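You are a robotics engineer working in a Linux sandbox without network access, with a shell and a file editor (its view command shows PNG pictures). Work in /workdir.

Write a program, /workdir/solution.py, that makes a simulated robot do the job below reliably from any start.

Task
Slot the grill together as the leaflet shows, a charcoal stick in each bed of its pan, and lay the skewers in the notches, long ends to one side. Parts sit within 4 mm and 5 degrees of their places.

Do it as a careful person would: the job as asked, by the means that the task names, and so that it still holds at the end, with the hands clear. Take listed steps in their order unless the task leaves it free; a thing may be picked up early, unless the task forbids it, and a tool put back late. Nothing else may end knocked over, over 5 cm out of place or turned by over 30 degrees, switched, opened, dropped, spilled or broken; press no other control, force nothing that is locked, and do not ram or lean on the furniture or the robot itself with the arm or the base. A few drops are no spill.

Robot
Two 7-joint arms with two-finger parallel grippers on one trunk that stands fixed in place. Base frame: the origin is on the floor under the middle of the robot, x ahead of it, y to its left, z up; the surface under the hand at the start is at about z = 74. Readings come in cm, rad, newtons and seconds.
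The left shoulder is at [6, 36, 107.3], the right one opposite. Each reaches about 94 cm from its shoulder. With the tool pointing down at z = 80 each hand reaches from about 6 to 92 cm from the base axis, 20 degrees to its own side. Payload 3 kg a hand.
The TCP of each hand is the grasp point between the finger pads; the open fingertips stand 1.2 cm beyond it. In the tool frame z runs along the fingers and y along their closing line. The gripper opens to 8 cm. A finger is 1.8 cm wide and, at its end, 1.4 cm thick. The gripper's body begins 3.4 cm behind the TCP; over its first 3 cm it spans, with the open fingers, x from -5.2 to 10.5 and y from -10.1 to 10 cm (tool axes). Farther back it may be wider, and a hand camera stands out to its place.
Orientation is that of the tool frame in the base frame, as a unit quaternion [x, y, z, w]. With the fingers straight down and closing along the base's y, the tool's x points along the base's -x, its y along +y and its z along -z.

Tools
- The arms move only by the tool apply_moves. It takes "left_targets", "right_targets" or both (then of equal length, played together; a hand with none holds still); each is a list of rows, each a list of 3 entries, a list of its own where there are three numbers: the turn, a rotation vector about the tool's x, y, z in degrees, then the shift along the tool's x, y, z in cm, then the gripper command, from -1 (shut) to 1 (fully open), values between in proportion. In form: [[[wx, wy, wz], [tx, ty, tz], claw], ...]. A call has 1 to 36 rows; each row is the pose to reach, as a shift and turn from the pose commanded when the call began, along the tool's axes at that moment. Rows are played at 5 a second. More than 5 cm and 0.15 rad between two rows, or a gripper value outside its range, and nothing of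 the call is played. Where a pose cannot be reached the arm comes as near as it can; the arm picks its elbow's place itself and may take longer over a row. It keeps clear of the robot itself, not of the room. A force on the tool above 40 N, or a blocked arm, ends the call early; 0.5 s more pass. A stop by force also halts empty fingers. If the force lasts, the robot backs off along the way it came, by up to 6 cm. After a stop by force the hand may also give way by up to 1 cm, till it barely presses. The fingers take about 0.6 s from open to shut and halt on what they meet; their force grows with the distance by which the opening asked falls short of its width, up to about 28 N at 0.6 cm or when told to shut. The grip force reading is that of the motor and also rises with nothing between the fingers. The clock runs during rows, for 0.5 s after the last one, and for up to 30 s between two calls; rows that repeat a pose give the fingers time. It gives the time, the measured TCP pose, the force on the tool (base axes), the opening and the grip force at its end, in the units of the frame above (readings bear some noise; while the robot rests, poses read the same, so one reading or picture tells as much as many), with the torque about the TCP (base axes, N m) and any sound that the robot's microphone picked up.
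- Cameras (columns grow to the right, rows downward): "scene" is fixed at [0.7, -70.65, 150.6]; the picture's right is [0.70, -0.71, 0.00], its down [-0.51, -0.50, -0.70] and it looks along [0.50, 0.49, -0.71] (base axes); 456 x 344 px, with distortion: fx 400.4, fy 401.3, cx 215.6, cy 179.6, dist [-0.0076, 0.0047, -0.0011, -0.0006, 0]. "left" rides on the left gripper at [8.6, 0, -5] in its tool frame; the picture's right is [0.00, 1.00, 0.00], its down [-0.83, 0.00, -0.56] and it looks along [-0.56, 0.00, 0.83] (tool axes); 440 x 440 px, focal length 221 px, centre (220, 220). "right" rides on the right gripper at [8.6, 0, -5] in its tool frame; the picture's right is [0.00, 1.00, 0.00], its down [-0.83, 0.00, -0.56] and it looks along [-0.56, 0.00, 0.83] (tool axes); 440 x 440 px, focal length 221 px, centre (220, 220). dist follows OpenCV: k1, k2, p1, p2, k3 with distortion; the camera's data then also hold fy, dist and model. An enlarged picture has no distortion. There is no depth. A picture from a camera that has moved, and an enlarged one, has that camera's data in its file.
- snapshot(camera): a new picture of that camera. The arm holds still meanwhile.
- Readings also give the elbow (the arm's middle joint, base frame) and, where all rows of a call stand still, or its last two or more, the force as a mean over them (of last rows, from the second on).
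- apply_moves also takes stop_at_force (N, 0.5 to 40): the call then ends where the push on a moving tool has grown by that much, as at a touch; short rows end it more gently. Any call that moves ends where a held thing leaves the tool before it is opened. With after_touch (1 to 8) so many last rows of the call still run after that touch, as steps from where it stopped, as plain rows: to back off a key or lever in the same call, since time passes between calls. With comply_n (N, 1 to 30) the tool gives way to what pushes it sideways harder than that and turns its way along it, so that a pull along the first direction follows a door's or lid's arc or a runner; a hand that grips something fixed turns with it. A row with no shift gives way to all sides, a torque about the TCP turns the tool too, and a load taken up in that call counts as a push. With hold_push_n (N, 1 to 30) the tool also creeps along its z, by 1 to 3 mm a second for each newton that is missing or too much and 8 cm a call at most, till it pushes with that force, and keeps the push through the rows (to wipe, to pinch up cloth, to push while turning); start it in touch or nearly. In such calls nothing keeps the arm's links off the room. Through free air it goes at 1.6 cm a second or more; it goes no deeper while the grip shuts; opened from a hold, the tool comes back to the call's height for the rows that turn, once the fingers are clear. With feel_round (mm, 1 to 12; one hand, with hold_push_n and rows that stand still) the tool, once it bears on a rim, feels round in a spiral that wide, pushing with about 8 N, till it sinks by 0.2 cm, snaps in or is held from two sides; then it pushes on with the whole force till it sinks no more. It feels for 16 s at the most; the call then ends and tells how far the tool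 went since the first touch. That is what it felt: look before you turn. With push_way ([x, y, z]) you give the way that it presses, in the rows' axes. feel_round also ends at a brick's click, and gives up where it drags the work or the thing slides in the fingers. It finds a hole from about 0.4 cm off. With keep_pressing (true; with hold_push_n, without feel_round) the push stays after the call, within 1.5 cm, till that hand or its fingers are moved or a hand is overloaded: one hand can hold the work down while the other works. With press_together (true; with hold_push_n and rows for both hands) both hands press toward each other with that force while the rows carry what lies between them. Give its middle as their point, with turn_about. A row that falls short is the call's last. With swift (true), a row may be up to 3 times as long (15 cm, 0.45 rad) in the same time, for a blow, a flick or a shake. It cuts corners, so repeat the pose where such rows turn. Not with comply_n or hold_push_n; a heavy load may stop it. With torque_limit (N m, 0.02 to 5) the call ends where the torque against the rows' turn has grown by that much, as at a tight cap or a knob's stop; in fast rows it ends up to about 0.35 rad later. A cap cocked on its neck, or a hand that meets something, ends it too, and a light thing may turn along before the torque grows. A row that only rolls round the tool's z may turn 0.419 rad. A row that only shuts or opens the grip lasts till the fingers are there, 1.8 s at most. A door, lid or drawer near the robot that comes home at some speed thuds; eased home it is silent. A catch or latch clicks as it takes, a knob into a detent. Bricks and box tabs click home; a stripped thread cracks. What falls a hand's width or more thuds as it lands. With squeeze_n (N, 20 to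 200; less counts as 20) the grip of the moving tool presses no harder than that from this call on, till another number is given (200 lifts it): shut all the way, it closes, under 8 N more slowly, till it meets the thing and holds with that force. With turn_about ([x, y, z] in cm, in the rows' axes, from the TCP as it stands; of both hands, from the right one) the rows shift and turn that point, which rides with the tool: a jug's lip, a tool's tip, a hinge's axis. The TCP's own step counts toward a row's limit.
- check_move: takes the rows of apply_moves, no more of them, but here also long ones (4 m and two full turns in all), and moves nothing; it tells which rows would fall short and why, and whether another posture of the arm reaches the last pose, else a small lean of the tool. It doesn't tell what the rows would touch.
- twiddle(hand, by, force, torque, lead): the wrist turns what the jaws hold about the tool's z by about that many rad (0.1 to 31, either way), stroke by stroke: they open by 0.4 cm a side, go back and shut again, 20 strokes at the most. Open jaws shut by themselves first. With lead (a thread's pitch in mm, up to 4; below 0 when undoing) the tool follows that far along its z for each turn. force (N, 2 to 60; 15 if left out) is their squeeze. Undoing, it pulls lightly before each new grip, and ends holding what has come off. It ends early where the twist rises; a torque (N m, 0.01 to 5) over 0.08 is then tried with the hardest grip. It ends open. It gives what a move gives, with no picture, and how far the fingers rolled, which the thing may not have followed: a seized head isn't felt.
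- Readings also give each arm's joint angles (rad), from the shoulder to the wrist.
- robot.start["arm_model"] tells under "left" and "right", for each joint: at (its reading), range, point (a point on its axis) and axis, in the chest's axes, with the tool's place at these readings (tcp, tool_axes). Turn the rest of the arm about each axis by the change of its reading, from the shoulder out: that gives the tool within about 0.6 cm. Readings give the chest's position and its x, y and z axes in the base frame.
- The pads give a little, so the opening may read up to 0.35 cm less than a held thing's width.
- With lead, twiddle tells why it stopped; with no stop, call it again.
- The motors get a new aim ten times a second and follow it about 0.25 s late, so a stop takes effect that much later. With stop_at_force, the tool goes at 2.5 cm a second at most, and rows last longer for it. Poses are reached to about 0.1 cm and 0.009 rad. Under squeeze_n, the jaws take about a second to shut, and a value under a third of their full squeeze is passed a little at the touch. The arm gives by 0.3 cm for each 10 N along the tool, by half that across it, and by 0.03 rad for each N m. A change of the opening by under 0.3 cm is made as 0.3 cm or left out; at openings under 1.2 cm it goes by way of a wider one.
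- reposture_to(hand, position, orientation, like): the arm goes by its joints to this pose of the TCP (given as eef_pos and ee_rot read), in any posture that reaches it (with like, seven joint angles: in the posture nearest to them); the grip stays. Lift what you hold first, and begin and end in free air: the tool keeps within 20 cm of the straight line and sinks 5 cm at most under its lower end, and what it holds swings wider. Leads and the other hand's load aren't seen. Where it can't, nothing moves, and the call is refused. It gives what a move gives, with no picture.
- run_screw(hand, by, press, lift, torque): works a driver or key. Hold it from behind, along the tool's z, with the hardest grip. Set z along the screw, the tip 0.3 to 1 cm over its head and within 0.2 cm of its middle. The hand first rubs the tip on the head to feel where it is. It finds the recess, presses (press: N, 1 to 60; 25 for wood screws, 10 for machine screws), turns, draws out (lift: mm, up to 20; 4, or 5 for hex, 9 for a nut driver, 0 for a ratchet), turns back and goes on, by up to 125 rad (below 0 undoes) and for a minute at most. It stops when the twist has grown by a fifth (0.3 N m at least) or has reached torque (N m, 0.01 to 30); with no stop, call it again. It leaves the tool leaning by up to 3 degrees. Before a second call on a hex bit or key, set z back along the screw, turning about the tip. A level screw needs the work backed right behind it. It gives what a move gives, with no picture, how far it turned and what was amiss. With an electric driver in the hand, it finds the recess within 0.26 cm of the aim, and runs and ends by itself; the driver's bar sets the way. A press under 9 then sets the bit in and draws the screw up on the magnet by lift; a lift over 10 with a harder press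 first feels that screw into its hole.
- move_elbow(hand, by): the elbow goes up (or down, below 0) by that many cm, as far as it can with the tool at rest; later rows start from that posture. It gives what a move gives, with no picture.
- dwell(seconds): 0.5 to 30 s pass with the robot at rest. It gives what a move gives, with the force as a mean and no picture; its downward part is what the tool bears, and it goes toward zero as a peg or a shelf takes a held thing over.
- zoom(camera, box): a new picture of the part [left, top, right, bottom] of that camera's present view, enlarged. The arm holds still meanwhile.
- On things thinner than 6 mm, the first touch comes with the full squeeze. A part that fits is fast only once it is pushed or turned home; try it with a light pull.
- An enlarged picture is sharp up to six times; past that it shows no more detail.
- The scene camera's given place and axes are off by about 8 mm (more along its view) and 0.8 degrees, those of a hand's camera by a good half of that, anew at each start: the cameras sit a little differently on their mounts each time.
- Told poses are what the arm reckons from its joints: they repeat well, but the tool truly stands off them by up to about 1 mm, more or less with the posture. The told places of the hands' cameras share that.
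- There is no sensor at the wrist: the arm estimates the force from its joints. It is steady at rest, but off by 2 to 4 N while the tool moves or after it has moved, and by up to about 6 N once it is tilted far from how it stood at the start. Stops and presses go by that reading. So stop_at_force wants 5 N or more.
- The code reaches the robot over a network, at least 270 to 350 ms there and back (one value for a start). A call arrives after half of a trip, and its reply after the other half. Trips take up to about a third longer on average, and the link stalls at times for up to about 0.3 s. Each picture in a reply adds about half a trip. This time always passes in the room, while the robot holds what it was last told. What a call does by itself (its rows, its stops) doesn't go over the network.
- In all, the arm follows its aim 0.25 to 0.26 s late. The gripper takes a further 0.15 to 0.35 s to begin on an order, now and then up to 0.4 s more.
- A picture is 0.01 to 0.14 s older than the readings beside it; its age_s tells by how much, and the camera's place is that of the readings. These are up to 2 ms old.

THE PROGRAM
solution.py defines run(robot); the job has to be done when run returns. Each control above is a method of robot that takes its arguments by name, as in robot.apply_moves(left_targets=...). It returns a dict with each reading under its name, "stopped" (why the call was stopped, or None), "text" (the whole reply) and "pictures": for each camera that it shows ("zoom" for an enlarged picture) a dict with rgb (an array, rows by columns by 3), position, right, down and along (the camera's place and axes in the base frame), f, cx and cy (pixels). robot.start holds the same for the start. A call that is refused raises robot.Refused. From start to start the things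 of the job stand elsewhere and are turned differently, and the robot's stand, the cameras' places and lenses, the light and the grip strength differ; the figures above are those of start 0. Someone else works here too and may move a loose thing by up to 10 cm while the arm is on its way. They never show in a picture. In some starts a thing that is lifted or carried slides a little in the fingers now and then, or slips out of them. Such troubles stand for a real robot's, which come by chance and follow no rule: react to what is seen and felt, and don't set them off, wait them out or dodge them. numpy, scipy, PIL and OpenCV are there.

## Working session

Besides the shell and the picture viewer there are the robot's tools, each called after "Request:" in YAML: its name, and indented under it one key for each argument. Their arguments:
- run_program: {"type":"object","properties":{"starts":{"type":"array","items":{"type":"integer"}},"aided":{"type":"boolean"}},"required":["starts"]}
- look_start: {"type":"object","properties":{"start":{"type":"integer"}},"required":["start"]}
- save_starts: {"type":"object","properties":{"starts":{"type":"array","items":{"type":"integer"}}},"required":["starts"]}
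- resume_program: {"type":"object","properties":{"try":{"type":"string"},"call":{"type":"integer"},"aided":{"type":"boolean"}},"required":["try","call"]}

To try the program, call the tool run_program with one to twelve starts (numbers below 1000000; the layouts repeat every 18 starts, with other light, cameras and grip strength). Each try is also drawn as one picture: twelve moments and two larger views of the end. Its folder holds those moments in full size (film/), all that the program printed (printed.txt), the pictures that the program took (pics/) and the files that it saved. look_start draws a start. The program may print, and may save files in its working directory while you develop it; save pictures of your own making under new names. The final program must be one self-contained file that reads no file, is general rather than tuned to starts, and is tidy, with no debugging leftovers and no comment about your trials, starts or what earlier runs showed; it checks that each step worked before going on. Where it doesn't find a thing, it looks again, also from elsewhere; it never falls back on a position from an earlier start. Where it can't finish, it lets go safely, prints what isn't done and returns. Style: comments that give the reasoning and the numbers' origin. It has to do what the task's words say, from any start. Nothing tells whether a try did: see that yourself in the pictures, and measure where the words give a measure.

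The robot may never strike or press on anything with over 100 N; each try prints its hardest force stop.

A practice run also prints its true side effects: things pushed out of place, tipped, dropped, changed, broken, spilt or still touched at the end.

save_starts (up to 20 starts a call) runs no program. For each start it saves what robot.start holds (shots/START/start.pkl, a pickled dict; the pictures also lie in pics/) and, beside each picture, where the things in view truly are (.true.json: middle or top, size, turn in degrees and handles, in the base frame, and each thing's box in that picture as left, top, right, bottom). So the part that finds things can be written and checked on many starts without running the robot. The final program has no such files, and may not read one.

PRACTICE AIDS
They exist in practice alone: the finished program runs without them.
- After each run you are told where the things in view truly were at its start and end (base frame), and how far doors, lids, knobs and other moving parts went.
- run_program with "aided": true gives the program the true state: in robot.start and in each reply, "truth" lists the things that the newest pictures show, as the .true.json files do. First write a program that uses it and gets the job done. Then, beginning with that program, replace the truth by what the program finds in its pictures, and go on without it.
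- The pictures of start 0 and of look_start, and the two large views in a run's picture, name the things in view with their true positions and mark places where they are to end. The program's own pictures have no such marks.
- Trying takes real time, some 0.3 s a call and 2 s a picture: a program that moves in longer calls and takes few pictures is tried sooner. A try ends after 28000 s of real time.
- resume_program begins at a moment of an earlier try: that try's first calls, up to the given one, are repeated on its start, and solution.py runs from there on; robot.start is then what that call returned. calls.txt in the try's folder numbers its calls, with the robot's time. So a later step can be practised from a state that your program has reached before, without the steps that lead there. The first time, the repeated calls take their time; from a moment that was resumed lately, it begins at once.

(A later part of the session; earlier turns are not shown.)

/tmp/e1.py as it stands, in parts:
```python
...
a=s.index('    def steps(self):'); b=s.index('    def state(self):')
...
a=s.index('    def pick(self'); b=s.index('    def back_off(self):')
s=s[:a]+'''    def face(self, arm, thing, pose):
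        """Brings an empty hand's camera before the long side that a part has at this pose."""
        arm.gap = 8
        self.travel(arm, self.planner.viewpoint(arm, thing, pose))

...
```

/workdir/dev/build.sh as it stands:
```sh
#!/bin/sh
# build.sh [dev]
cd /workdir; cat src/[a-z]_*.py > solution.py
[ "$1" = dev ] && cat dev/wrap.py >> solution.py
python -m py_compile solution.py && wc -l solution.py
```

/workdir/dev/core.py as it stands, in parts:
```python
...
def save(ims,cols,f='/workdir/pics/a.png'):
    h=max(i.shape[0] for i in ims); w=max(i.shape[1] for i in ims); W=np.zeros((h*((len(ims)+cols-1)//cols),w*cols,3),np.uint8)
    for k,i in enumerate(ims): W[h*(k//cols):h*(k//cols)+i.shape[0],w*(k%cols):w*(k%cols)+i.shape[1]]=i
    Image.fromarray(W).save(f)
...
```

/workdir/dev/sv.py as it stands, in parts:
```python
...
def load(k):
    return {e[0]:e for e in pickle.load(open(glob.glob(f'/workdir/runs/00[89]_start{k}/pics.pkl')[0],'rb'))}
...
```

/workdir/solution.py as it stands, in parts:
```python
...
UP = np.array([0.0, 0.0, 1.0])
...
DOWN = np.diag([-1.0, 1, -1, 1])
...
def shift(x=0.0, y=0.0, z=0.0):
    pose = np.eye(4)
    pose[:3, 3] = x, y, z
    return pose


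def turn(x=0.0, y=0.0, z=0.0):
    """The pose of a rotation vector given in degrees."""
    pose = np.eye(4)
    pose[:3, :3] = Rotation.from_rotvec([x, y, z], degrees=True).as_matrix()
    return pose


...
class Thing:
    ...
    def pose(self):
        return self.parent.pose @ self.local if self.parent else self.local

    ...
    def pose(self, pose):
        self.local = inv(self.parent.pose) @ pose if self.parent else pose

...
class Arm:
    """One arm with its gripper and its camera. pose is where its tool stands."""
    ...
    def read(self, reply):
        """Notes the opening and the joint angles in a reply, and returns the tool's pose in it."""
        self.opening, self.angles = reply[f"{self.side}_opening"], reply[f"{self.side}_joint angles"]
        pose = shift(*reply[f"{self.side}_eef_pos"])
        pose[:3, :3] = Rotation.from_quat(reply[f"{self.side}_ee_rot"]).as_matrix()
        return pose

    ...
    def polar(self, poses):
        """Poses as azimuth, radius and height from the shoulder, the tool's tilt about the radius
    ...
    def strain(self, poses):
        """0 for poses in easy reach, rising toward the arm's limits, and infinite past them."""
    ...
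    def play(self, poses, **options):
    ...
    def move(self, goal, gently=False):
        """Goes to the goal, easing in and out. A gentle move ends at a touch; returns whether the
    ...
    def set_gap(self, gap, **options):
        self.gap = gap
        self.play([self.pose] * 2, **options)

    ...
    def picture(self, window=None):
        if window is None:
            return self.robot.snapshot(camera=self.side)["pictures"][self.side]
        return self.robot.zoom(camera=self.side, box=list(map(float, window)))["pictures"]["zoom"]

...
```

```bash
cd /workdir; grep -E "PLAN|TROUBLE|REPLY|fit side plate 1 |fit charcoal stick 1" runs/028_start36/log.txt | cut -c1-185 | head -60; grep -E "^#(19[5-9]|20[0-9]|21[01]) " runs/028_start36/log.txt | cut -c1-170
```

```text
#28 t686 PLAN left charcoal stick cost 6.0 from [54.83 -6.24 82.56] y179.9 to [55.4  -6.78 82.45] y179.8 grip [  0.    0.   -1.8   0.    0.  -90. ] 1.9s
#31 t712  fit charcoal stick 1 [55.   -7.51 82.58] y179.8 step [-0.18  1.27  0.   -0.   -0.   -0.07] sup 0.56 err [-0.1  -1.41  0.18]
#31 t712  fit charcoal stick 1 [55.   -7.68 82.58] y179.5 step [-0.17  1.44  0.   -0.   -0.   -0.45] sup 0.57 err [-0.1  -1.58  0.18]
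#37 t725  fit charcoal stick 1 [55.1  -6.8  87.23] y-179.9 step [ 0.3   0.02  0.25  0.    0.18 -0.01] sup 0.29 err [-0.3  -1.4   0.43]
#37 t725  fit charcoal stick 1 [54.69 -6.72 85.37] y179.9 step [ 0.7  -0.06 -1.61 -0.18  0.5  -0.21] sup 0.44 err [-0.71 -1.32 -1.43]
#37 t725 TROUBLE the charcoal stick is not where it should be
#59 t778 PLAN left charcoal stick cost 6.0 from [54.9  -6.21 82.6 ] y179.1 to [55.35 -6.75 82.45] y-180.0 grip [  0.    0.   -1.8   0.    0.  -90. ] 1.9s
#62 t796  fit charcoal stick 1 [54.9  -5.94 82.6 ] y179.4 step [ 0.   -0.27  0.   -0.   -0.    0.3 ] sup 0.84 err [-0.1   0.16  0.2 ]
#68 t809  fit charcoal stick 1 [55.33 -6.86 86.69] y179.9 step [-0.02  0.1  -0.24  0.   -0.23 -0.  ] sup 0.96 err [ 0.03  0.04 -0.11]
#73 t818  fit charcoal stick 1 [55.27 -6.45 82.37] y178.5 step [ 0.03 -0.02  0.   -0.    0.   -0.66] sup 1.00 err [-0.03  0.05 -0.03]
#73 t818 PLAN left charcoal stick cost 3.0 from [ 54.57 -17.25  82.36] y179.3 to [ 55.13 -17.62  82.36] y179.1 grip [ 0.    0.   -0.62  0.    0.    0.  ] 0.4s
#76 t826  fit charcoal stick 1 [ 54.9  -17.43  82.36] y178.6 step [-0.33  0.17  0.   -0.    0.   -0.71] sup 0.95 err [ 0.    0.07 -0.04]
#82 t838  fit charcoal stick 1 [ 55.13 -17.64  86.8 ] y179.2 step [-0.    0.02 -0.01 -0.02 -0.02  0.08] sup 0.89 err [-0.07  0.06 -0.1 ]
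#87 t848  fit charcoal stick 1 [ 55.25 -17.62  82.29] y179.2 step [ 0.04 -0.02  0.    0.   -0.   -0.18] sup 0.96 err [-0.05  0.08 -0.11]
#87 t848 PLAN left side plate cost 6.5 from [ 71.54 -16.63  74.18] y-91.1 to [71.85 -0.13 74.18] y-91.1 grip [ 12.     1.9   -4.    69.28 -69.28  69.28] 1.9s
#91 t856  fit side plate 1 [ 71.37 -16.56  74.12] y-92.3 step [-0.06 -0.03  0.17  0.02 -1.2   0.01] sup 0.73 err [-0.22  0.09  0.02]
#91 t856  fit side plate 1 [ 71.37 -16.57  74.12] y-92.3 step [-0.06 -0.03  0.17  0.02 -1.22  0.01] sup 0.72 err [-0.23  0.09  0.02]
#94 t866    REPLY stopped in row 5 (left hand): the force on the tool changed by as much as was asked; the commanded pose now lies on the row's line, as far along as the tool got []
#114 t923 PLAN left side plate cost 0.9 from [71.72 -3.85 74.15] y-92.6 to [71.93  0.64 74.15] y-92.6 grip [  0.     1.9   -4.    69.28 -69.28  69.28] 0.7s
#118 t947  fit side plate 1 [71.78 -3.85 74.09] y-93.1 step [-0.01 -0.06 -0.06  0.02 -0.54 -0.01] sup 0.74 err [-0.01  0.06 -0.01]
#118 t947  fit side plate 1 [71.78 -3.85 74.09] y-93.1 step [-0.01 -0.06 -0.06  0.02 -0.54 -0.01] sup 0.74 err [-0.01  0.06 -0.01]
#121 t957    REPLY stopped in row 4 (left hand): the force on the tool changed by as much as was asked; the commanded pose now lies on the row's line, as far along as the tool got []
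#141 t1013 PLAN left side plate cost 1.6 from [71.67 -3.37 74.15] y-93.1 to [71.83 -0.37 74.15] y-93.1 grip [12.   1.9 -4.  90.   0.   0. ] 1.4s
#146 t1046  fit side plate 1 [71.64 -3.04 74.13] y-93.4 step [-0.33 -0.02  0.05  0.01 -0.38 -0.  ] sup 0.84 err [-0.15  0.09  0.03]
#149 t1056    REPLY stopped in row 5 (left hand): the force on the tool changed by as much as was asked; the commanded pose now lies on the row's line, as far along as the tool got []
#168 t1107 PLAN left side plate cost 14.3 from [71.75 -2.42 74.15] y-93.7 to [ 40.  -6. 100.] y0.0 grip [ 3.4   0.98 -3.7  90.    0.    0.  ] 0.7s
#172 t1138  fit side plate 1 [71.82 -2.12 74.11] y-94.1 step [-0.31 -0.04 -0.05  0.02 -0.36 -0.02] sup 0.94 err [-0.07  0.05  0.  ]
#173 t1140 PLAN left side plate cost 1.4 from [71.82 -2.12 74.11] y-94.1 to [72.14  2.37 74.11] y-94.1 grip [  0.     1.9   -4.    80.93 -46.72  46.72] 1.2s
#177 t1149  fit side plate 1 [71.84 -2.06 74.09] y-94.0 step [-0.06 -0.06 -0.02  0.02  0.09 -0.02] sup 0.87 err [-0.05  0.11 -0.01]
#180 t1159    REPLY stopped in row 5 (left hand): the force on the tool changed by as much as was asked; the commanded pose now lies on the row's line, as far along as the tool got []
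#199 t1213 PLAN right side plate cost 11.8 from [72.02 -1.42 74.17] y-93.3 to [ 52.   0. 100.] y-105.0 grip [   3.4     0.98   -3.7     0.    127.28 -127.28] 0.7s
#203 t1245  fit side plate 1 [72.09 -1.31 74.19] y-93.3 step [-0.12  0.04 -0.06 -0.01  0.04 -0.02] sup 0.98 err [-0.01  0.11  0.09]
#206 t1251  fit side plate 1 [72.07 -1.31 74.21] y-93.3 step [ 0.    0.06  0.01 -0.02 -0.   -0.01] sup 0.96 err [-0.02  0.11  0.11]
#210 t1260    REPLY stopped in row 5 (right hand): the held thing left the tool; the commanded pose is now the measured one []
#210 t1260 TROUBLE the side plate slipped out of the fingers
#231 t1314 PLAN left side plate cost 12.1 from [70.91 -0.2  74.15] y-92.2 to [ 40.  -6. 100.] y0.0 grip [ 3.4   0.98 -3.7  90.    0.    0.  ] 0.7s
#234 t1343  fit side plate 1 [71.01  0.11 74.1 ] y-92.5 step [-0.31 -0.05 -0.09  0.02 -0.35 -0.02] sup 0.97 err [-0.09 -0.02  0.  ]
#235 t1346 PLAN left side plate cost 1.0 from [71.01  0.11 74.1 ] y-92.5 to [75.    2.19 74.1 ] y-92.5 grip [  0.     1.9   -4.    80.93 -46.72  46.72] 3.3s
#239 t1357  fit side plate 1 [70.98  0.17 74.1 ] y-92.5 step [-0.05 -0.05  0.02  0.02  0.07 -0.02] sup 0.91 err [-0.11  0.03 -0.  ]
#242 t1367    REPLY stopped in row 5 (left hand): the force on the tool changed by as much as was asked; the commanded pose now lies on the row's line, as far along as the tool got []
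#243 t1369    REPLY stopped in row 10 (left hand): the force on the tool passed its limit at 40 N (the readings are from after the stop); the commanded pose is now the measured one []
#261 t1415 PLAN right side plate cost 11.9 from [71.07  0.12 74.16] y-91.8 to [ 52.   0. 100.] y-105.0 grip [   3.4     0.98   -3.7     0.    127.28 -127.28] 0.8s
#266 t1453  fit side plate 1 [71.16  0.26 74.19] y-91.7 step [-0.14  0.04 -0.08 -0.02  0.06 -0.03] sup 0.96 err [-0.04  0.07  0.09]
#269 t1459  fit side plate 1 [71.16  0.28 74.21] y-91.7 step [-0.02  0.06  0.01 -0.02 -0.   -0.02] sup 0.95 err [-0.04  0.09  0.12]
#272 t1466    REPLY stopped in row 1 (right hand): the force on the tool passed its limit at 40 N (the readings are from after the stop); the commanded pose is now the measured one []
#273 t1468 TROUBLE the side plate slipped out of the fingers
#314 t1592  fit charcoal stick 18 [ 54.86 -12.18  82.4 ] y-1.1 step [-0.57  0.09 -0.    0.    0.   -1.28] sup 0.66 err [-0.04  0.02 -0.  ]
#314 t1592  fit charcoal stick 18 [55.2  -6.46 82.42] y179.6 step [ 0.22 -0.23  0.01  0.   -0.    0.41] sup 0.71 err [-0.1   0.04  0.02]
#314 t1592  fit charcoal stick 18 [ 55.17 -17.69  82.39] y179.1 step [ 0.21 -0.16 -0.01 -0.    0.   -0.54] sup 0.69 err [-0.13  0.01 -0.01]
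#314 t1592  fit charcoal stick 18 [ 55.24 -23.13  82.39] y-178.9 step [ 0.14 -0.28 -0.   -0.   -0.   -0.08] sup 0.75 err [-0.06 -0.03 -0.01]
#314 t1592 PLAN left side plate cost 12.0 from [71.11  0.17 74.16] y-91.9 to [ 40.  -6. 100.] y0.0 grip [ 3.4   0.98 -3.7  90.    0.    0.  ] 0.4s
#317 t1611  fit side plate 1 [71.03  0.15 74.1 ] y-92.7 step [ 0.02 -0.05  0.07  0.02 -0.73 -0.01] sup 0.99 err [-0.06  0.02  0.  ]
#318 t1613 PLAN left side plate cost 1.1 from [71.03  0.15 74.1 ] y-92.7 to [75.03  2.21 74.1 ] y-92.7 grip [  0.     1.9   -4.    80.93 -46.72  46.72] 4.9s
#322 t1626  fit side plate 1 [71.06  0.21 74.1 ] y-92.6 step [-0.06 -0.05 -0.03  0.02  0.06 -0.02] sup 0.90 err [-0.03  0.08 -0.  ]
#325 t1636    REPLY stopped in row 5 (left hand): the force on the tool changed by as much as was asked; the commanded pose now lies on the row's line, as far along as the tool got []
#344 t1688 PLAN right side plate cost 12.1 from [72.32  0.59 74.15] y-92.2 to [ 52.   0. 100.] y-105.0 grip [   3.4     0.98   -3.7     0.    127.28 -127.28] 0.7s
#348 t1715  fit side plate 1 [72.43  0.76 74.19] y-92.0 step [-0.17  0.04 -0.11 -0.01  0.18 -0.02] sup 0.96 err [0.04 0.09 0.09]
#351 t1721  fit side plate 1 [72.42  0.77 74.21] y-92.0 step [-0.01  0.06  0.01 -0.02 -0.   -0.01] sup 0.97 err [0.02 0.11 0.11]
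#355 t1730    REPLY stopped in row 5 (right hand): the held thing left the tool; the commanded pose is now the measured one []
#355 t1730 TROUBLE the side plate slipped out of the fingers
#196 t1205   play r 12 [ 58.37  -2.   109.36] y180.0 off 0.15 0.2 op 7.97 F [-1.1, 0.5, -0.3] elb [ 3. -5. -1.] 
#198 t1213   play r 31 [ 32.75 -60.25 108.27] y-135.0 off 0.19 0.3 op 7.97 F [-0.1, 2.1, 0.7] elb [ 2.  2. -0.] 
#199 t1213  fit base 8 [ 55.3  -15.04  74.06] y-89.7 step [ 0.01 -0.    0.06  0.01  0.01  0.08] sup 0.67 err [-0.2  -0.04  0.06]
#199 t1213  fit base 8 [ 55.3  -15.04  74.06] y-89.7 step [ 0.01 -0.    0.06  0.01  0.01  0.08] sup 0.68 err [-0.2  -0.04  0.06]
#199 t1213  fit leaflet 8 [ 71.2  -35.34  74.15] y-91.0 step [-0.02 -0.02  0.02 -0.    0.01  0.01] sup 0.71 
#199 t1213  fit leaflet 8 [ 71.21 -35.37  74.13] y-91.0 step [ 0.01 -0.01  0.   -0.    0.    0.01] sup 0.72 
#199 t1213  fit plate holder 8 [51.32  9.95 73.95] y6.7 step [ 0.01  0.01 -0.05 -0.    0.01 -0.08] sup 0.69 
#199 t1213  fit plate holder 8 [51.31  9.95 73.94] y6.8 step [ 0.    0.   -0.06 -0.    0.01 -0.05] sup 0.68 
#199 t1213  fit skewer board 8 [ 47.69 -49.13  74.02] y-3.3 step [-0.02  0.02  0.02  0.01 -0.01  0.02] sup 0.90 
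#199 t1213  fit skewer board 8 [ 47.7  -49.14  74.  ] y-3.4 step [-0.01  0.01  0.    0.   -0.    0.01] sup 0.93 
#199 t1213  fit skewer 8 [32.88  2.93 75.12] y-150.4 step [-0.04 -0.01  0.07  0.    0.52 -0.14] sup 0.79 err [-0.16 -0.02 -0.01]
#199 t1213  fit skewer 8 [32.85  2.93 75.05] y-150.4 step [-0.02 -0.02  0.    0.    0.06 -0.06] sup 0.76 err [-0.19 -0.03 -0.05]
#199 t1213  fit skewer 8 [ 52.2  -46.41  76.11] y-93.3 step [ 0.01 -0.01  0.06 -0.   -0.25 -0.04] sup 0.98 err [-0.08 -0.05  0.03]
#199 t1213  fit skewer 8 [ 52.2  -46.41  76.05] y-93.3 step [ 0.02 -0.    0.   -0.   -0.09 -0.02] sup 0.97 err [-0.08 -0.06 -0.04]
#199 t1213  fit skewer 8 [ 56.5  -46.63  76.12] y-93.3 step [-0.02 -0.    0.07 -0.   -0.25 -0.06] sup 0.96 err [-0.08 -0.07  0.03]
#199 t1213  fit skewer 8 [ 56.51 -46.65  76.05] y-93.2 step [ 0.01  0.01  0.   -0.   -0.08 -0.02] sup 0.96 err [-0.07 -0.1  -0.04]
#199 t1213  fit skewer 8 [ 60.81 -46.9   76.1 ] y-93.3 step [-0.02 -0.02  0.05 -0.   -0.29 -0.01] sup 0.90 err [ 4.23 -0.34  0.02]
#199 t1213  fit skewer 8 [ 60.82 -46.93  76.05] y-93.2 step [ 0.   -0.01  0.    0.   -0.07  0.02] sup 0.91 err [ 4.24 -0.37 -0.04]
#199 t1213  fit skewer 8 [ 28.87 -21.05  75.08] y80.3 step [ 0.   -0.    0.03 -0.   -0.32 -0.16] sup 0.76 err [-0.2  -0.14 -0.01]
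#199 t1213  fit skewer 8 [ 28.86 -21.05  75.05] y80.5 step [-0.    0.01  0.   -0.   -0.03 -0.03] sup 0.76 err [-0.22 -0.14 -0.05]
#199 t1213  fit skewer 8 [ 43.64 -45.87  76.07] y-93.3 step [-0.02 -0.01  0.02 -0.   -0.26 -0.03] sup 0.98 err [-0.04 -0.02 -0.01]
#199 t1213  fit skewer 8 [ 43.65 -45.89  76.05] y-93.3 step [-0.   -0.    0.    0.   -0.02  0.02] sup 0.97 err [-0.04 -0.03 -0.05]
#199 t1213  fit skewer 8 [ 35.03 -45.38  76.08] y-93.3 step [-0.02  0.    0.03  0.   -0.24  0.02] sup 0.99 err [-0.05 -0.02 -0.01]
#199 t1213  fit skewer 8 [ 35.03 -45.39  76.05] y-93.3 step [-0.    0.    0.    0.   -0.03  0.  ] sup 0.99 err [-0.05 -0.04 -0.05]
#199 t1213  fit charcoal stick 8 [ 54.86 -12.15  82.44] y-0.9 step [-0.51  0.17 -0.   -0.    0.   -1.37] sup 0.60 err [-0.14  0.05  0.04]
#199 t1213  fit charcoal stick 8 [55.19 -6.47 82.46] y179.3 step [ 0.13 -0.27  0.01  0.    0.   -0.08] sup 0.81 err [-0.11  0.03  0.06]
#199 t1213  fit charcoal stick 8 [ 55.16 -17.72  82.44] y-180.0 step [ 0.16 -0.17  0.   -0.   -0.    0.13] sup 0.75 err [-0.14 -0.02  0.04]
#199 t1213  fit charcoal stick 8 [ 55.23 -23.18  82.44] y-179.4 step [ 0.12 -0.28 -0.   -0.    0.   -0.75] sup 0.73 err [-0.07 -0.08  0.04]
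#199 t1213  fit side plate 8 [50.71 12.1  74.76] y7.3 step [-0.34  0.21  0.01 -0.01 -0.    0.52] sup 0.23 err [ 0.01 -3.99 -0.04]
#199 t1213  fit side plate 8 [52.19 12.13 74.74] y5.7 step [-0.38  0.06 -0.    0.14  0.   -1.07] sup 0.21 err [ 1.49 -3.98 -0.06]
#199 t1213  fit side plate 8 [50.57 12.09 74.76] y6.7 step [ 1.01  0.21  0.01 -0.31  0.   -0.05] sup 0.25 err [-0.13 -3.99 -0.04]
#199 t1213  fit side plate 8 [54.62 12.27 74.76] y4.2 step [ 0.56 -0.08  0.02  0.77 -0.   -2.5 ] sup 0.21 err [ 3.93 -3.88 -0.04]
#199 t1213  fit side plate 8 [48.84 11.85 74.73] y7.5 step [ 0.76  0.18 -0.01 -0.07  0.02  0.78] sup 0.25 err [-1.86 -4.24 -0.07]
#199 t1213  fit side plate 8 [ 59.06 -13.57  80.69] y-90.0 step [-1.46 -0.73  0.03 -0.66  0.   -0.3 ] sup 0.42 err [ -9.19 -12.37  10.39]
#199 t1213  fit side plate 8 [ 59.27 -14.81  80.64] y-90.7 step [-1.72 -0.53 -0.02 -2.97 -0.   -1.  ] sup 0.40 err [ -8.84 -13.61  10.33]
#199 t1213  fit side plate 8 [ 59.22 -13.31  80.62] y-89.3 step [-0.21 -0.57 -0.03 -1.74  0.02  0.41] sup 0.42 err [ -8.96 -12.11  10.32]
#199 t1213  fit side plate 8 [ 58.78 -19.33  80.64] y-87.9 step [ 1.3  -1.04 -0.02  1.71 -0.01  1.79] sup 0.39 err [ -9.63 -18.13  10.34]
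#199 t1213  fit side plate 8 [ 59.01 -13.33  80.64] y-90.3 step [ 1.31 -0.78 -0.02 -0.88  0.   -0.6 ] sup 0.47 err [ -9.23 -12.13  10.34]
#199 t1213  fit side plate 8 [ 51.27 -14.51  80.64] y-90.5 step [-0.55  0.48 -0.02 -0.93  0.   -0.76] sup 0.43 err [-16.97 -13.31  10.34]
#199 t1213  fit side plate 8 [ 51.27 -16.83  80.64] y-90.2 step [ 0.27  0.46 -0.02 -0.99 -0.   -0.51] sup 0.45 err [-16.97 -15.63  10.34]
#199 t1213  fit side plate 8 [ 51.3  -13.1   80.65] y-90.4 step [-0.47  0.51 -0.01 -0.75  0.01 -0.75] sup 0.44 err [-16.95 -11.9   10.35]
#199 t1213  fit side plate 8 [ 51.25 -17.91  80.64] y-90.3 step [-0.16  0.44 -0.01 -0.83 -0.01 -0.64] sup 0.47 err [-16.99 -16.71  10.34]
#199 t1213  fit side plate 8 [ 51.27 -12.75  80.64] y-90.2 step [ 0.68  0.49 -0.02 -1.04  0.01 -0.46] sup 0.45 err [-16.96 -11.55  10.34]
#199 t1213  fit side plate 8 [72.02 -1.42 74.17] y-93.3 step [-0.55  0.02 -0.47 -0.01  0.8  -0.  ] sup 0.75 err [-0.08 -0.    0.07]
#199 t1213  fit side plate 8 [71.9  -1.8  74.15] y-93.8 step [-0.17  0.   -0.38 -0.    0.25  0.  ] sup 0.69 err [-0.19 -0.34  0.05]
#199 t1213 search side plate [72.02 -1.42 74.17] y-93.3 up [-1.    0.06  0.  ] merit 1.51 err [-0.08 -0.    0.07] 2.2s
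#199 t1213  fit side plate 8 [71.91 -1.55 74.33] y-93.5 step [-0.42 -0.08 -0.25 -1.55 -0.2   0.97] sup 0.81 err [-0.18 -0.11  0.34]
#199 t1213  fit side plate 8 [71.89 -1.59 74.38] y-93.5 step [-0.38 -0.03 -0.23 -0.76 -0.2   0.76] sup 0.81 err [-0.2  -0.16  0.34]
#199 t1213 SEARCH3 side plate [71.89 -1.59 74.38] y-93.5 up [-1.    0.06  0.02] merit 1.60 err [-0.2  -0.16  0.34] 2.0s
#199 t1213 PLAN right side plate cost 11.8 from [72.02 -1.42 74.17] y-93.3 to [ 52.   0. 100.] y-105.0 grip [   3.4     0.98   -3.7     0.    127.28 -127.28] 0.7s
#200 t1238   play r 19 [ 60.49 -41.14 100.17] y-114.3 off 0.28 0.6 op 7.97 F [-0.9, 0.9, 0.0] elb [-0. -1.  0.] 
#201 t1242   play r 19 [68.52  2.18 92.  ] y-93.3 off 0.21 0.3 op 7.97 F [-0.3, 1.0, 1.2] elb [ 4. -6. -1.] 
#202 t1245   play r 6 [68.52  2.18 83.15] y-93.3 off 0.08 0.3 op 7.97 F [-1.5, -0.5, 0.6] elb [ 4. -6. -2.] 
#203 t1245  fit side plate 1 [72.09 -1.31 74.19] y-93.3 step [-0.12  0.04 -0.06 -0.01  0.04 -0.02] sup 0.98 err [-0.01  0.11  0.09]
#204 t1247   play r 3 [68.59  2.29 83.34] y-93.3 off 0.13 0.2 op 7.97 F [-1.0, -1.6, 0.9] elb [ 4. -6. -2.] 
#205 t1251   play r 15 [68.59  2.3  78.17] y-93.3 off 0.16 0.2 op 7.97 F [-1.7, 0.3, 2.0] elb [ 3. -6. -2.] gentle
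#206 t1251  fit side plate 1 [72.07 -1.31 74.21] y-93.3 step [ 0.    0.06  0.01 -0.02 -0.   -0.01] sup 0.96 err [-0.02  0.11  0.11]
#207 t1253   play r 3 [68.57  2.29 78.15] y-93.3 off 0.16 0.4 op 7.97 F [-1.4, -0.4, 1.5] elb [ 3. -6. -2.] 
#208 t1256   play r 10 [68.57  2.3  75.19] y-93.3 off 0.14 0.3 op 7.97 F [-1.9, 0.3, 3.2] elb [ 3. -6. -2.] gentle
#209 t1258   play r 2 [68.57  2.3  75.19] y-93.3 off 0.14 0.3 op 7.25 F [-2.5, -0.1, 6.7] elb [ 3. -6. -2.] 
#210 t1260    REPLY stopped in row 5 (right hand): the held thing left the tool; the commanded pose is now the measured one []
#210 t1260   play r 5 [68.57  2.3  81.19] y-93.3 off 0.13 0.4 op 0.0 F [-1.3, 1.2, -0.5] elb [ 3. -6. -2.] 
#210 t1260 TROUBLE the side plate slipped out of the fingers
#211 t1262   play r 2 [68.57  2.3  81.19] y-93.3 off 0.13 0.3 op 0.0 F [-1.6, 1.1, -0.6] elb [ 3. -6. -1.] 
```

```bash
cd /workdir; dev/build.sh; cat >> solution.py <<'E'

def run(robot):
    from PIL import Image
    np.set_printoptions(precision=2, suppress=True)
    arm = Arm(robot, "right")
    last = {}
    am = robot.apply_moves
    class R:
        start, Refused = robot.start, robot.Refused
        def apply_moves(s, **k):
            r = am(**k); last.update(r); return r
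        def __getattr__(s, n): return getattr(robot, n)
    arm.robot = R()
    def say(tag): print(tag, "z %.2f op %.2f" % (last["right_eef_pos"][2], arm.opening), last["right_contact_force"], last["right_torque"], last["right_gripper_force"], (last["stopped"] or "")[:60])
    def plate():
        T = robot.snapshot(camera="right")["truth"]
        t = min((t for t in T if t["name"] == "notched side plate"), key=lambda t: t["centre"][2])
        print("   plate", t["centre"], t["yaw"], t["tilt"]); return shift(*t["centre"][:2], 74.15) @ turn(z=t["yaw"]) @ turn(x=90) @ shift(z=-3.8)
    arm.move(arm.pose @ shift(z=-5))
    for n, (x, deeper, squeeze) in enumerate([(0, 0.0, 200), (0, 0.3, 200), (0, 0.3, 20), (1.7, 0.3, 200), (3.4, 0.4, 200)]):
        P = plate()
        goal = P @ shift(x, 0, 3.7) @ turn(x=-90) @ turn(z=180) @ DOWN @ shift(z=-0.98)
        if (goal[:3, 0] @ arm.pose[:3, 0]) < 0: goal = goal @ turn(z=180)
        print(n, x, deeper, squeeze, goal[:3, 3], goal[:3, 2])
        arm.move(goal @ shift(z=-2))
        arm.move(goal @ shift(z=0.5), gently=True); say("touch")
        arm.play([arm.pose @ shift(z=deeper)] * 2); say("deeper")
        aim = arm.pose
        arm.set_gap(0, squeeze_n=squeeze); say("shut")
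        Image.fromarray(arm.picture((0, 220, 220, 440))["rgb"]).save(f"z{n}a.png")
        for rise in (0.6, 1.2, 3, 6):
            arm.move(shift(z=rise) @ aim); say("up %.1f" % rise)
            if arm.opening < 3: break
        Image.fromarray(arm.picture()["rgb"]).save(f"z{n}b.png")
        plate()
        if arm.opening > 3: arm.move(aim, gently=True)
        arm.set_gap(8); arm.move(shift(z=5) @ aim)
E
```

```text
2006 solution.py
```

Request:
resume_program:
  try: "028_start36"
  call: 453
  aided: true

```text
start 36: the program crashed; ended at 1307 s after 36 calls; force stops 1, the hardest at 40 N; side effects: sg base is still touched; sg end1 is still touched; picture: runs/029_start36/film.png
truly, at the start (base frame, cm): grill base middle [55.5, -15.0, 76.0], turned -90.0 degrees; grill end plate middle [51.7, 8.3, 79.8], turned -83.0 degrees; notched side plate middle [50.7, 16.3, 78.6], turned 7.0 degrees; grill end plate middle [52.2, 4.4, 79.8], turned -83.0 degrees; notched side plate middle [51.2, 12.3, 78.6], turned 7.0 degrees; charcoal pan middle [40.6, -14.2, 75.2], turned -96.0 degrees; charcoal stick middle [32.0, 13.5, 75.5], turned 11.0 degrees; charcoal stick middle [60.0, 35.4, 75.5], turned -92.0 degrees; charcoal stick middle [53.6, 24.1, 75.5], turned -108.0 degrees; charcoal stick middle [76.9, 0.3, 75.5], turned 138.0 degrees; pork skewer middle [34.9, -48.5, 76.1], turned -3.0 degrees; pork skewer middle [53.4, -33.1, 75.1], turned -90.0 degrees; pork skewer middle [43.5, -49.0, 76.1], turned -3.0 degrees; pork skewer middle [29.6, -17.8, 75.1], turned 171.0 degrees; pork skewer middle [52.1, -49.5, 76.1], turned -3.0 degrees; pork skewer middle [56.4, -49.7, 76.1], turned -3.0 degrees
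truly, at the end (base frame, cm): grill base middle [55.5, -15.3, 76.0], turned -91.0 degrees; grill end plate middle [55.5, -3.0, 80.6], turned -91.0 degrees; notched side plate middle [50.7, 16.1, 78.6], turned 7.0 degrees; grill end plate middle [55.3, -27.8, 80.6], turned -91.0 degrees; notched side plate middle [68.3, -1.2, 74.1], turned -93.0 degrees; charcoal pan middle [55.3, -15.2, 81.7], turned -91.0 degrees; charcoal stick middle [55.4, -6.8, 82.4], turned -92.0 degrees; charcoal stick middle [55.3, -23.4, 82.4], turned -89.0 degrees; charcoal stick middle [55.0, -12.5, 82.4], turned -91.0 degrees; charcoal stick middle [55.3, -18.0, 82.4], turned 89.0 degrees; pork skewer middle [34.9, -48.5, 76.1], turned -3.0 degrees; pork skewer middle [30.3, 1.4, 75.1], turned -60.0 degrees; pork skewer middle [43.5, -49.0, 76.1], turned -3.0 degrees; pork skewer middle [29.6, -17.8, 75.1], turned 171.0 degrees; pork skewer middle [52.1, -49.5, 76.1], turned -3.0 degrees; pork skewer middle [56.4, -49.7, 76.1], turned -3.0 degrees
   plate [68.3, -1.2, 74.1] -93.0 90
0 0 0.0 200 [68.4  -1.21 75.13] [ 0.  0. -1.]
touch z 76.98 op 7.94 [2.5, 4.5, -1.3] [-0.26, 0.14, -0.15] 0.0 stopped in row 4 (right hand): the force on the tool changed
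deeper z 76.98 op 7.94 [2.9, 4.4, -1.0] [-0.16, 0.15, -0.14] 0.0 
shut z 77.01 op 0.00 [1.8, 4.5, -0.8] [-0.29, 0.22, -0.14] 26.2 
up 0.6 z 77.50 op 0.00 [-0.5, 3.9, -1.9] [-0.25, -0.08, -0.05] 26.0 
   plate [68.3, -1.2, 74.1] -93.0 90
   plate [68.3, -1.2, 74.1] -93.0 90
1 0 0.3 200 [68.4  -1.21 75.13] [ 0.  0. -1.]
touch z 77.02 op 7.97 [2.2, 2.0, 2.2] [-0.16, 0.29, -0.04] 0.1 stopped in row 4 (right hand): the force on the tool changed
deeper z 77.01 op 7.97 [1.4, 2.0, 6.5] [-0.18, 0.4, -0.01] 0.0 
shut z 76.69 op 0.00 [0.0, 3.9, 1.2] [-0.14, 0.05, -0.12] 25.5 
up 0.6 z 77.65 op 0.00 [-1.7, 2.3, -0.5] [-0.15, -0.1, -0.04] 25.4 
   plate [68.3, -1.2, 74.1] -93.0 90
   plate [68.3, -1.2, 74.1] -93.0 90
2 0 0.3 20 [68.4  -1.21 75.13] [ 0.  0. -1.]
touch z 77.06 op 7.92 [1.4, 2.3, 0.2] [-0.08, 0.16, 0.1] 0.0 stopped in row 4 (right hand): the force on the tool changed
deeper z 77.07 op 7.92 [0.7, 3.3, 4.7] [-0.14, 0.35, -0.07] 0.1 
shut z 76.76 op 0.10 [-1.1, 1.9, 0.2] [-0.01, 0.06, -0.02] 0.0 
up 0.6 z 77.56 op 0.10 [-1.0, 2.8, -1.6] [-0.05, -0.18, -0.18] 0.0 
   plate [68.3, -1.2, 74.1] -93.0 90
   plate [68.3, -1.2, 74.1] -93.0 90
3 1.7 0.3 200 [68.31 -2.9  75.13] [ 0.  0. -1.]
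Traceback (most recent call last):
  File "solution.py", line 2031, in run
    arm.move(goal @ shift(z=-2))
    ~~~~~~~~^^^^^^^^^^^^^^^^^^^^
  File "solution.py", line 1093, in move
    raise Trouble(f"the {self.side} arm did not get where it was sent")
<run_path>.Trouble: the right arm did not get where it was sent
```

```bash
cd /workdir; python - <<'E'
s=open('solution.py').read()
s=s.replace('''    arm.move(arm.pose @ shift(z=-5))
''','''    arm.move(arm.pose @ shift(z=-12))
    arm.set_gap(0, squeeze_n=200)
    for way, rows, deeper in (((0, 3, 0), 3, 0.4), ((0, 3, 0), 10, 0.4), ((5, 0, 0), 5, 0.4), ((4, 0, 0), 4, 0.7)):
        P = plate(); way = np.array(way, float)
        goal = shift(*(P @ shift(z=4.3))[:2, 3], 76.2) @ turn(z=0) @ DOWN
        arm.move(shift(z=max(0, arm.pose[2, 3] - 76.2)) @ goal); arm.move(goal)
        arm.move(shift(z=-2) @ arm.pose, gently=True); say("touch")
        arm.play([shift(*way * share - deeper * UP) @ arm.pose for share in np.r_[0, 0, np.linspace(0, 1, rows + 1)]]); say("slid %s %d" % (way, rows))
        arm.move(shift(z=4) @ arm.pose)
    arm.set_gap(8)
''').replace("if (goal[:3, 0] @ arm.pose[:3, 0]) < 0:","if goal[1, 0] < 0:")
open('solution.py','w').write(s)
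E
grep -n "^ *45[2-4]\b" runs/028_start36/calls.txt | cut -c1-150; python - <<'E'
import pickle
st,calls=pickle.load(open('/workdir/runs/028_start36/rec.pkl','rb')); print(calls[207][2]['right_ee_rot'],calls[207][2]['right_eef_pos'])
from scipy.spatial.transform import Rotation as R; print(R.from_quat(calls[207][2]['right_ee_rot']).as_matrix().round(2))
E
```

```text
452:452 1253.0 s apply_moves
453:453 1255.9 s apply_moves
454:454 1258.1 s apply_moves
[-0.687, 0.727, 0.001, 0.002] [68.56, 2.3, 75.33]
[[-0.06 -1.    0.  ]
 [-1.    0.06  0.  ]
 [-0.   -0.   -1.  ]]
```

```bash
cd /workdir; sed -i 's/if goal\[1, 0\] < 0:/if goal[1, 0] > 0:/; s/76.2) @ turn(z=0) @ DOWN/76.2) @ turn(z=175) @ DOWN/' solution.py; python - <<'E'
exec(open('/workdir/dev/core.py').read())
class R: start=pickle.load(open('/workdir/shots/0/start.pkl','rb'))
a=Arm(R,'right')
for y in (86.7,175): p=shift(68.5,2,76)@turn(z=y)@DOWN; print(p[:3,0],a.polar(p),a.strain(p))
p=shift(77.5,5,76)@turn(z=86.7)@DOWN; print(a.strain(p))
E
```

```text
[-0.06 -1.    0.  ] [ 31.3   73.15 -31.3    0.     0.    55.4 ] 0.0
[ 1.   -0.09  0.  ] [ 31.3   73.15 -31.3    0.     0.   143.7 ] 0.0
inf
```

```bash
cd /workdir; sed -i 's/(((0, 3, 0), 3, 0.4), ((0, 3, 0), 10, 0.4), ((5, 0, 0), 5, 0.4), ((4, 0, 0), 4, 0.7))/(((0, 3, 0), 3, 0.4), ((0, 3, 0), 10, 0.4), ((0, 3, 0), 3, 0.7), ((0, 2, 0), 10, 0.7))/' solution.py; grep -c "(0, 2, 0), 10" solution.py
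```

```text
1
```

Request:
resume_program:
  try: "028_start36"
  call: 453
  aided: true

```text
start 36: the program crashed; ended at 1396 s after 85 calls; force stops 2, the hardest at 40 N; side effects: none; picture: runs/030_start36/film.png
truly, at the start (base frame, cm): grill base middle [55.5, -15.0, 76.0], turned -90.0 degrees; grill end plate middle [51.7, 8.3, 79.8], turned -83.0 degrees; notched side plate middle [50.7, 16.3, 78.6], turned 7.0 degrees; grill end plate middle [52.2, 4.4, 79.8], turned -83.0 degrees; notched side plate middle [51.2, 12.3, 78.6], turned 7.0 degrees; charcoal pan middle [40.6, -14.2, 75.2], turned -96.0 degrees; charcoal stick middle [32.0, 13.5, 75.5], turned 11.0 degrees; charcoal stick middle [60.0, 35.4, 75.5], turned -92.0 degrees; charcoal stick middle [53.6, 24.1, 75.5], turned -108.0 degrees; charcoal stick middle [76.9, 0.3, 75.5], turned 138.0 degrees; pork skewer middle [34.9, -48.5, 76.1], turned -3.0 degrees; pork skewer middle [53.4, -33.1, 75.1], turned -90.0 degrees; pork skewer middle [43.5, -49.0, 76.1], turned -3.0 degrees; pork skewer middle [29.6, -17.8, 75.1], turned 171.0 degrees; pork skewer middle [52.1, -49.5, 76.1], turned -3.0 degrees; pork skewer middle [56.4, -49.7, 76.1], turned -3.0 degrees
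truly, at the end (base frame, cm): grill base middle [56.0, -10.3, 76.0], turned -80.0 degrees; grill end plate middle [53.6, 2.2, 80.6], turned -80.0 degrees; notched side plate middle [50.0, 18.1, 78.6], turned 10.0 degrees; grill end plate middle [58.2, -22.6, 80.6], turned -80.0 degrees; notched side plate middle [67.3, 0.4, 75.0], turned -89.0 degrees; charcoal pan middle [55.9, -10.2, 81.7], turned -80.0 degrees; charcoal stick middle [54.4, -2.0, 82.4], turned -81.0 degrees; charcoal stick middle [57.2, -18.3, 82.4], turned -79.0 degrees; charcoal stick middle [55.0, -7.6, 82.4], turned -80.0 degrees; charcoal stick middle [56.3, -13.0, 82.4], turned 100.0 degrees; pork skewer middle [34.9, -48.5, 76.1], turned -3.0 degrees; pork skewer middle [30.3, 1.4, 75.1], turned -60.0 degrees; pork skewer middle [43.5, -49.0, 76.1], turned -3.0 degrees; pork skewer middle [29.6, -17.8, 75.1], turned 171.0 degrees; pork skewer middle [52.1, -49.5, 76.1], turned -3.0 degrees; pork skewer middle [56.4, -49.7, 76.1], turned -3.0 degrees
, 0.2, 0.4] [-0.04, 0.05, 0.02] 0.2 stopped in row 5 (right hand): the force on the tool changed
deeper z 76.80 op 7.92 [-0.2, -0.7, 1.1] [0.04, 0.05, 0.23] 0.1 
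shut z 76.80 op 0.00 [-0.7, -1.5, 0.1] [0.07, -0.09, 0.32] 23.1 
up 0.6 z 77.37 op 0.00 [-1.2, 0.3, -0.4] [-0.13, -0.06, 0.11] 23.8 
   plate [68.6, 1.9, 74.1] -93.0 90
   plate [68.6, 1.9, 74.1] -93.0 90
2 0 0.3 20 [68.7   1.89 75.13] [ 0.  0. -1.]
touch z 77.27 op 7.97 [0.2, -0.3, 0.8] [0.0, 0.21, 0.06] 0.0 stopped in row 4 (right hand): the force on the tool changed
deeper z 76.98 op 7.97 [0.0, -1.1, 1.0] [0.12, 0.22, 0.23] 0.1 
shut z 76.99 op 0.00 [-0.1, 0.2, -0.2] [-0.05, 0.22, 0.22] 0.1 
up 0.6 z 77.51 op 0.00 [-1.3, 0.3, -1.0] [-0.11, -0.11, 0.11] 0.1 
   plate [68.6, 1.9, 74.1] -93.0 90
   plate [68.6, 1.9, 74.1] -93.0 90
3 1.7 0.3 200 [68.61  0.2  75.13] [ 0.  0. -1.]
touch z 75.34 op 7.94 [-0.5, -0.1, 1.6] [0.02, 0.05, 0.13] 0.1 stopped in row 9 (right hand): the force on the tool changed
deeper z 75.34 op 7.92 [-1.3, 0.2, 6.4] [-0.06, -0.13, 0.07] 0.0 
shut z 75.35 op 7.58 [1.2, 1.8, 4.3] [-0.09, 0.26, 0.07] 32.9 
up 0.6 z 75.76 op 7.58 [-0.2, 0.4, -5.1] [-0.14, 0.1, 0.01] 32.6 
up 1.2 z 76.68 op 7.58 [-0.1, -0.2, -4.7] [-0.09, -0.01, 0.1] 33.2 
up 3.0 z 78.33 op 7.58 [-0.4, -0.3, -4.1] [-0.17, 0.05, 0.07] 33.2 
up 6.0 z 81.34 op 7.58 [-1.3, 0.0, -4.2] [-0.07, 0.03, 0.04] 33.0 
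   plate [50.0, 18.1, 78.6] 10.0 0
   plate [68.8, 1.9, 74.1] -93.0 90
4 3.4 0.4 200 [68.72 -1.5  75.13] [ 0.  0. -1.]
touch z 75.33 op 7.99 [-1.7, 0.3, 3.0] [0.04, 0.1, 0.07] 0.1 stopped in row 9 (right hand): the force on the tool changed
deeper z 75.32 op 7.99 [-1.0, 0.5, 8.3] [0.04, 0.3, 0.05] 0.0 
shut z 75.34 op 7.25 [-1.5, 0.3, 8.6] [-0.06, 0.23, 0.05] 33.0 
up 0.6 z 75.35 op 7.25 [-1.3, -0.3, -2.2] [-0.01, 0.01, 0.11] 33.5 
up 1.2 z 76.67 op 7.25 [0.9, -1.1, -4.6] [-0.02, 0.16, 0.09] 33.2 
up 3.0 z 78.32 op 7.25 [0.0, -0.1, -4.3] [-0.28, 0.15, 0.0] 32.9 
Traceback (most recent call last):
  File "solution.py", line 2047, in run
    arm.move(shift(z=rise) @ aim); say("up %.1f" % rise)
    ~~~~~~~~^^^^^^^^^^^^^^^^^^^^^
  File "solution.py", line 1093, in move
    raise Trouble(f"the {self.side} arm did not get where it was sent")
<run_path>.Trouble: the right arm did not get where it was sent
```

```bash
cd /workdir; head -24 runs/030_start36/printed.txt | cut -c1-150; ls runs/030_start36; python - <<'E'
exec(open('/workdir/dev/core.py').read())
I=[np.array(Image.open(f'/workdir/runs/030_start36/{n}.png').convert('RGB')) for n in ('z3a','z3b','z4a')]
save(I,3)
E
```

```text
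   plate [68.3, -1.2, 74.1] -93.0 90
touch z 75.61 op 0.00 [-1.2, 0.5, 1.4] [-0.12, -0.12, 0.12] 25.6 stopped in row 5 (right hand): the force on the tool changed
slid [0. 3. 0.] 3 z 75.61 op 0.98 [-3.2, -0.6, 3.2] [-0.02, -0.1, 0.14] 0.1 stopped in row 6 (right hand): the force on the tool passed 
   plate [68.4, -1.1, 74.1] -93.0 90
touch z 75.62 op 0.00 [-1.1, 0.2, 0.0] [-0.13, -0.05, 0.09] 0.1 stopped in row 6 (right hand): the force on the tool changed
slid [0. 3. 0.] 10 z 75.64 op 0.00 [-4.9, -7.5, 23.1] [0.32, 0.24, 0.13] 0.1 
   plate [68.5, -0.5, 74.1] -93.0 90
touch z 75.61 op 0.00 [-0.4, -0.3, 1.5] [0.07, 0.01, -0.01] 0.2 stopped in row 6 (right hand): the force on the tool changed
slid [0. 3. 0.] 3 z 75.63 op 0.02 [-1.2, -4.4, 12.1] [-0.11, -0.05, 0.13] 0.3 
   plate [68.5, 1.9, 74.1] -93.0 90
touch z 75.64 op 0.00 [-2.3, -0.1, 1.8] [0.05, -0.09, 0.13] 0.0 stopped in row 6 (right hand): the force on the tool changed
slid [0. 2. 0.] 10 z 75.62 op 0.00 [-2.4, -0.6, 1.6] [0.07, -0.15, 0.11] 0.2 stopped in row 8 (right hand): the force on the tool passed 
   plate [68.6, 1.9, 74.1] -93.0 90
0 0 0.0 200 [68.7   1.89 75.13] [ 0.  0. -1.]
touch z 77.21 op 7.92 [0.9, -0.4, 1.0] [-0.02, 0.13, 0.1] 0.1 stopped in row 4 (right hand): the force on the tool changed
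deeper z 77.19 op 7.92 [0.4, -1.1, 1.1] [-0.03, 0.13, 0.16] 0.1 
shut z 77.19 op 0.00 [0.1, -0.2, 0.9] [-0.04, 0.08, 0.1] 23.5 
up 0.6 z 77.82 op 0.00 [-0.5, 0.0, -0.4] [-0.01, 0.08, 0.03] 23.2 
   plate [68.6, 1.9, 74.1] -93.0 90
   plate [68.6, 1.9, 74.1] -93.0 90
1 0 0.3 200 [68.7   1.89 75.13] [ 0.  0. -1.]
touch z 77.09 op 7.92 [0.4, 0.2, 0.4] [-0.04, 0.05, 0.02] 0.2 stopped in row 5 (right hand): the force on the tool changed
deeper z 76.80 op 7.92 [-0.2, -0.7, 1.1] [0.04, 0.05, 0.23] 0.1 
shut z 76.80 op 0.00 [-0.7, -1.5, 0.1] [0.07, -0.09, 0.32] 23.1 
calls.txt
film
film.png
pics
printed.txt
solution.py
z0a.png
z0b.png
z1a.png
z1b.png
z2a.png
z2b.png
z3a.png
z3b.png
z4a.png
```

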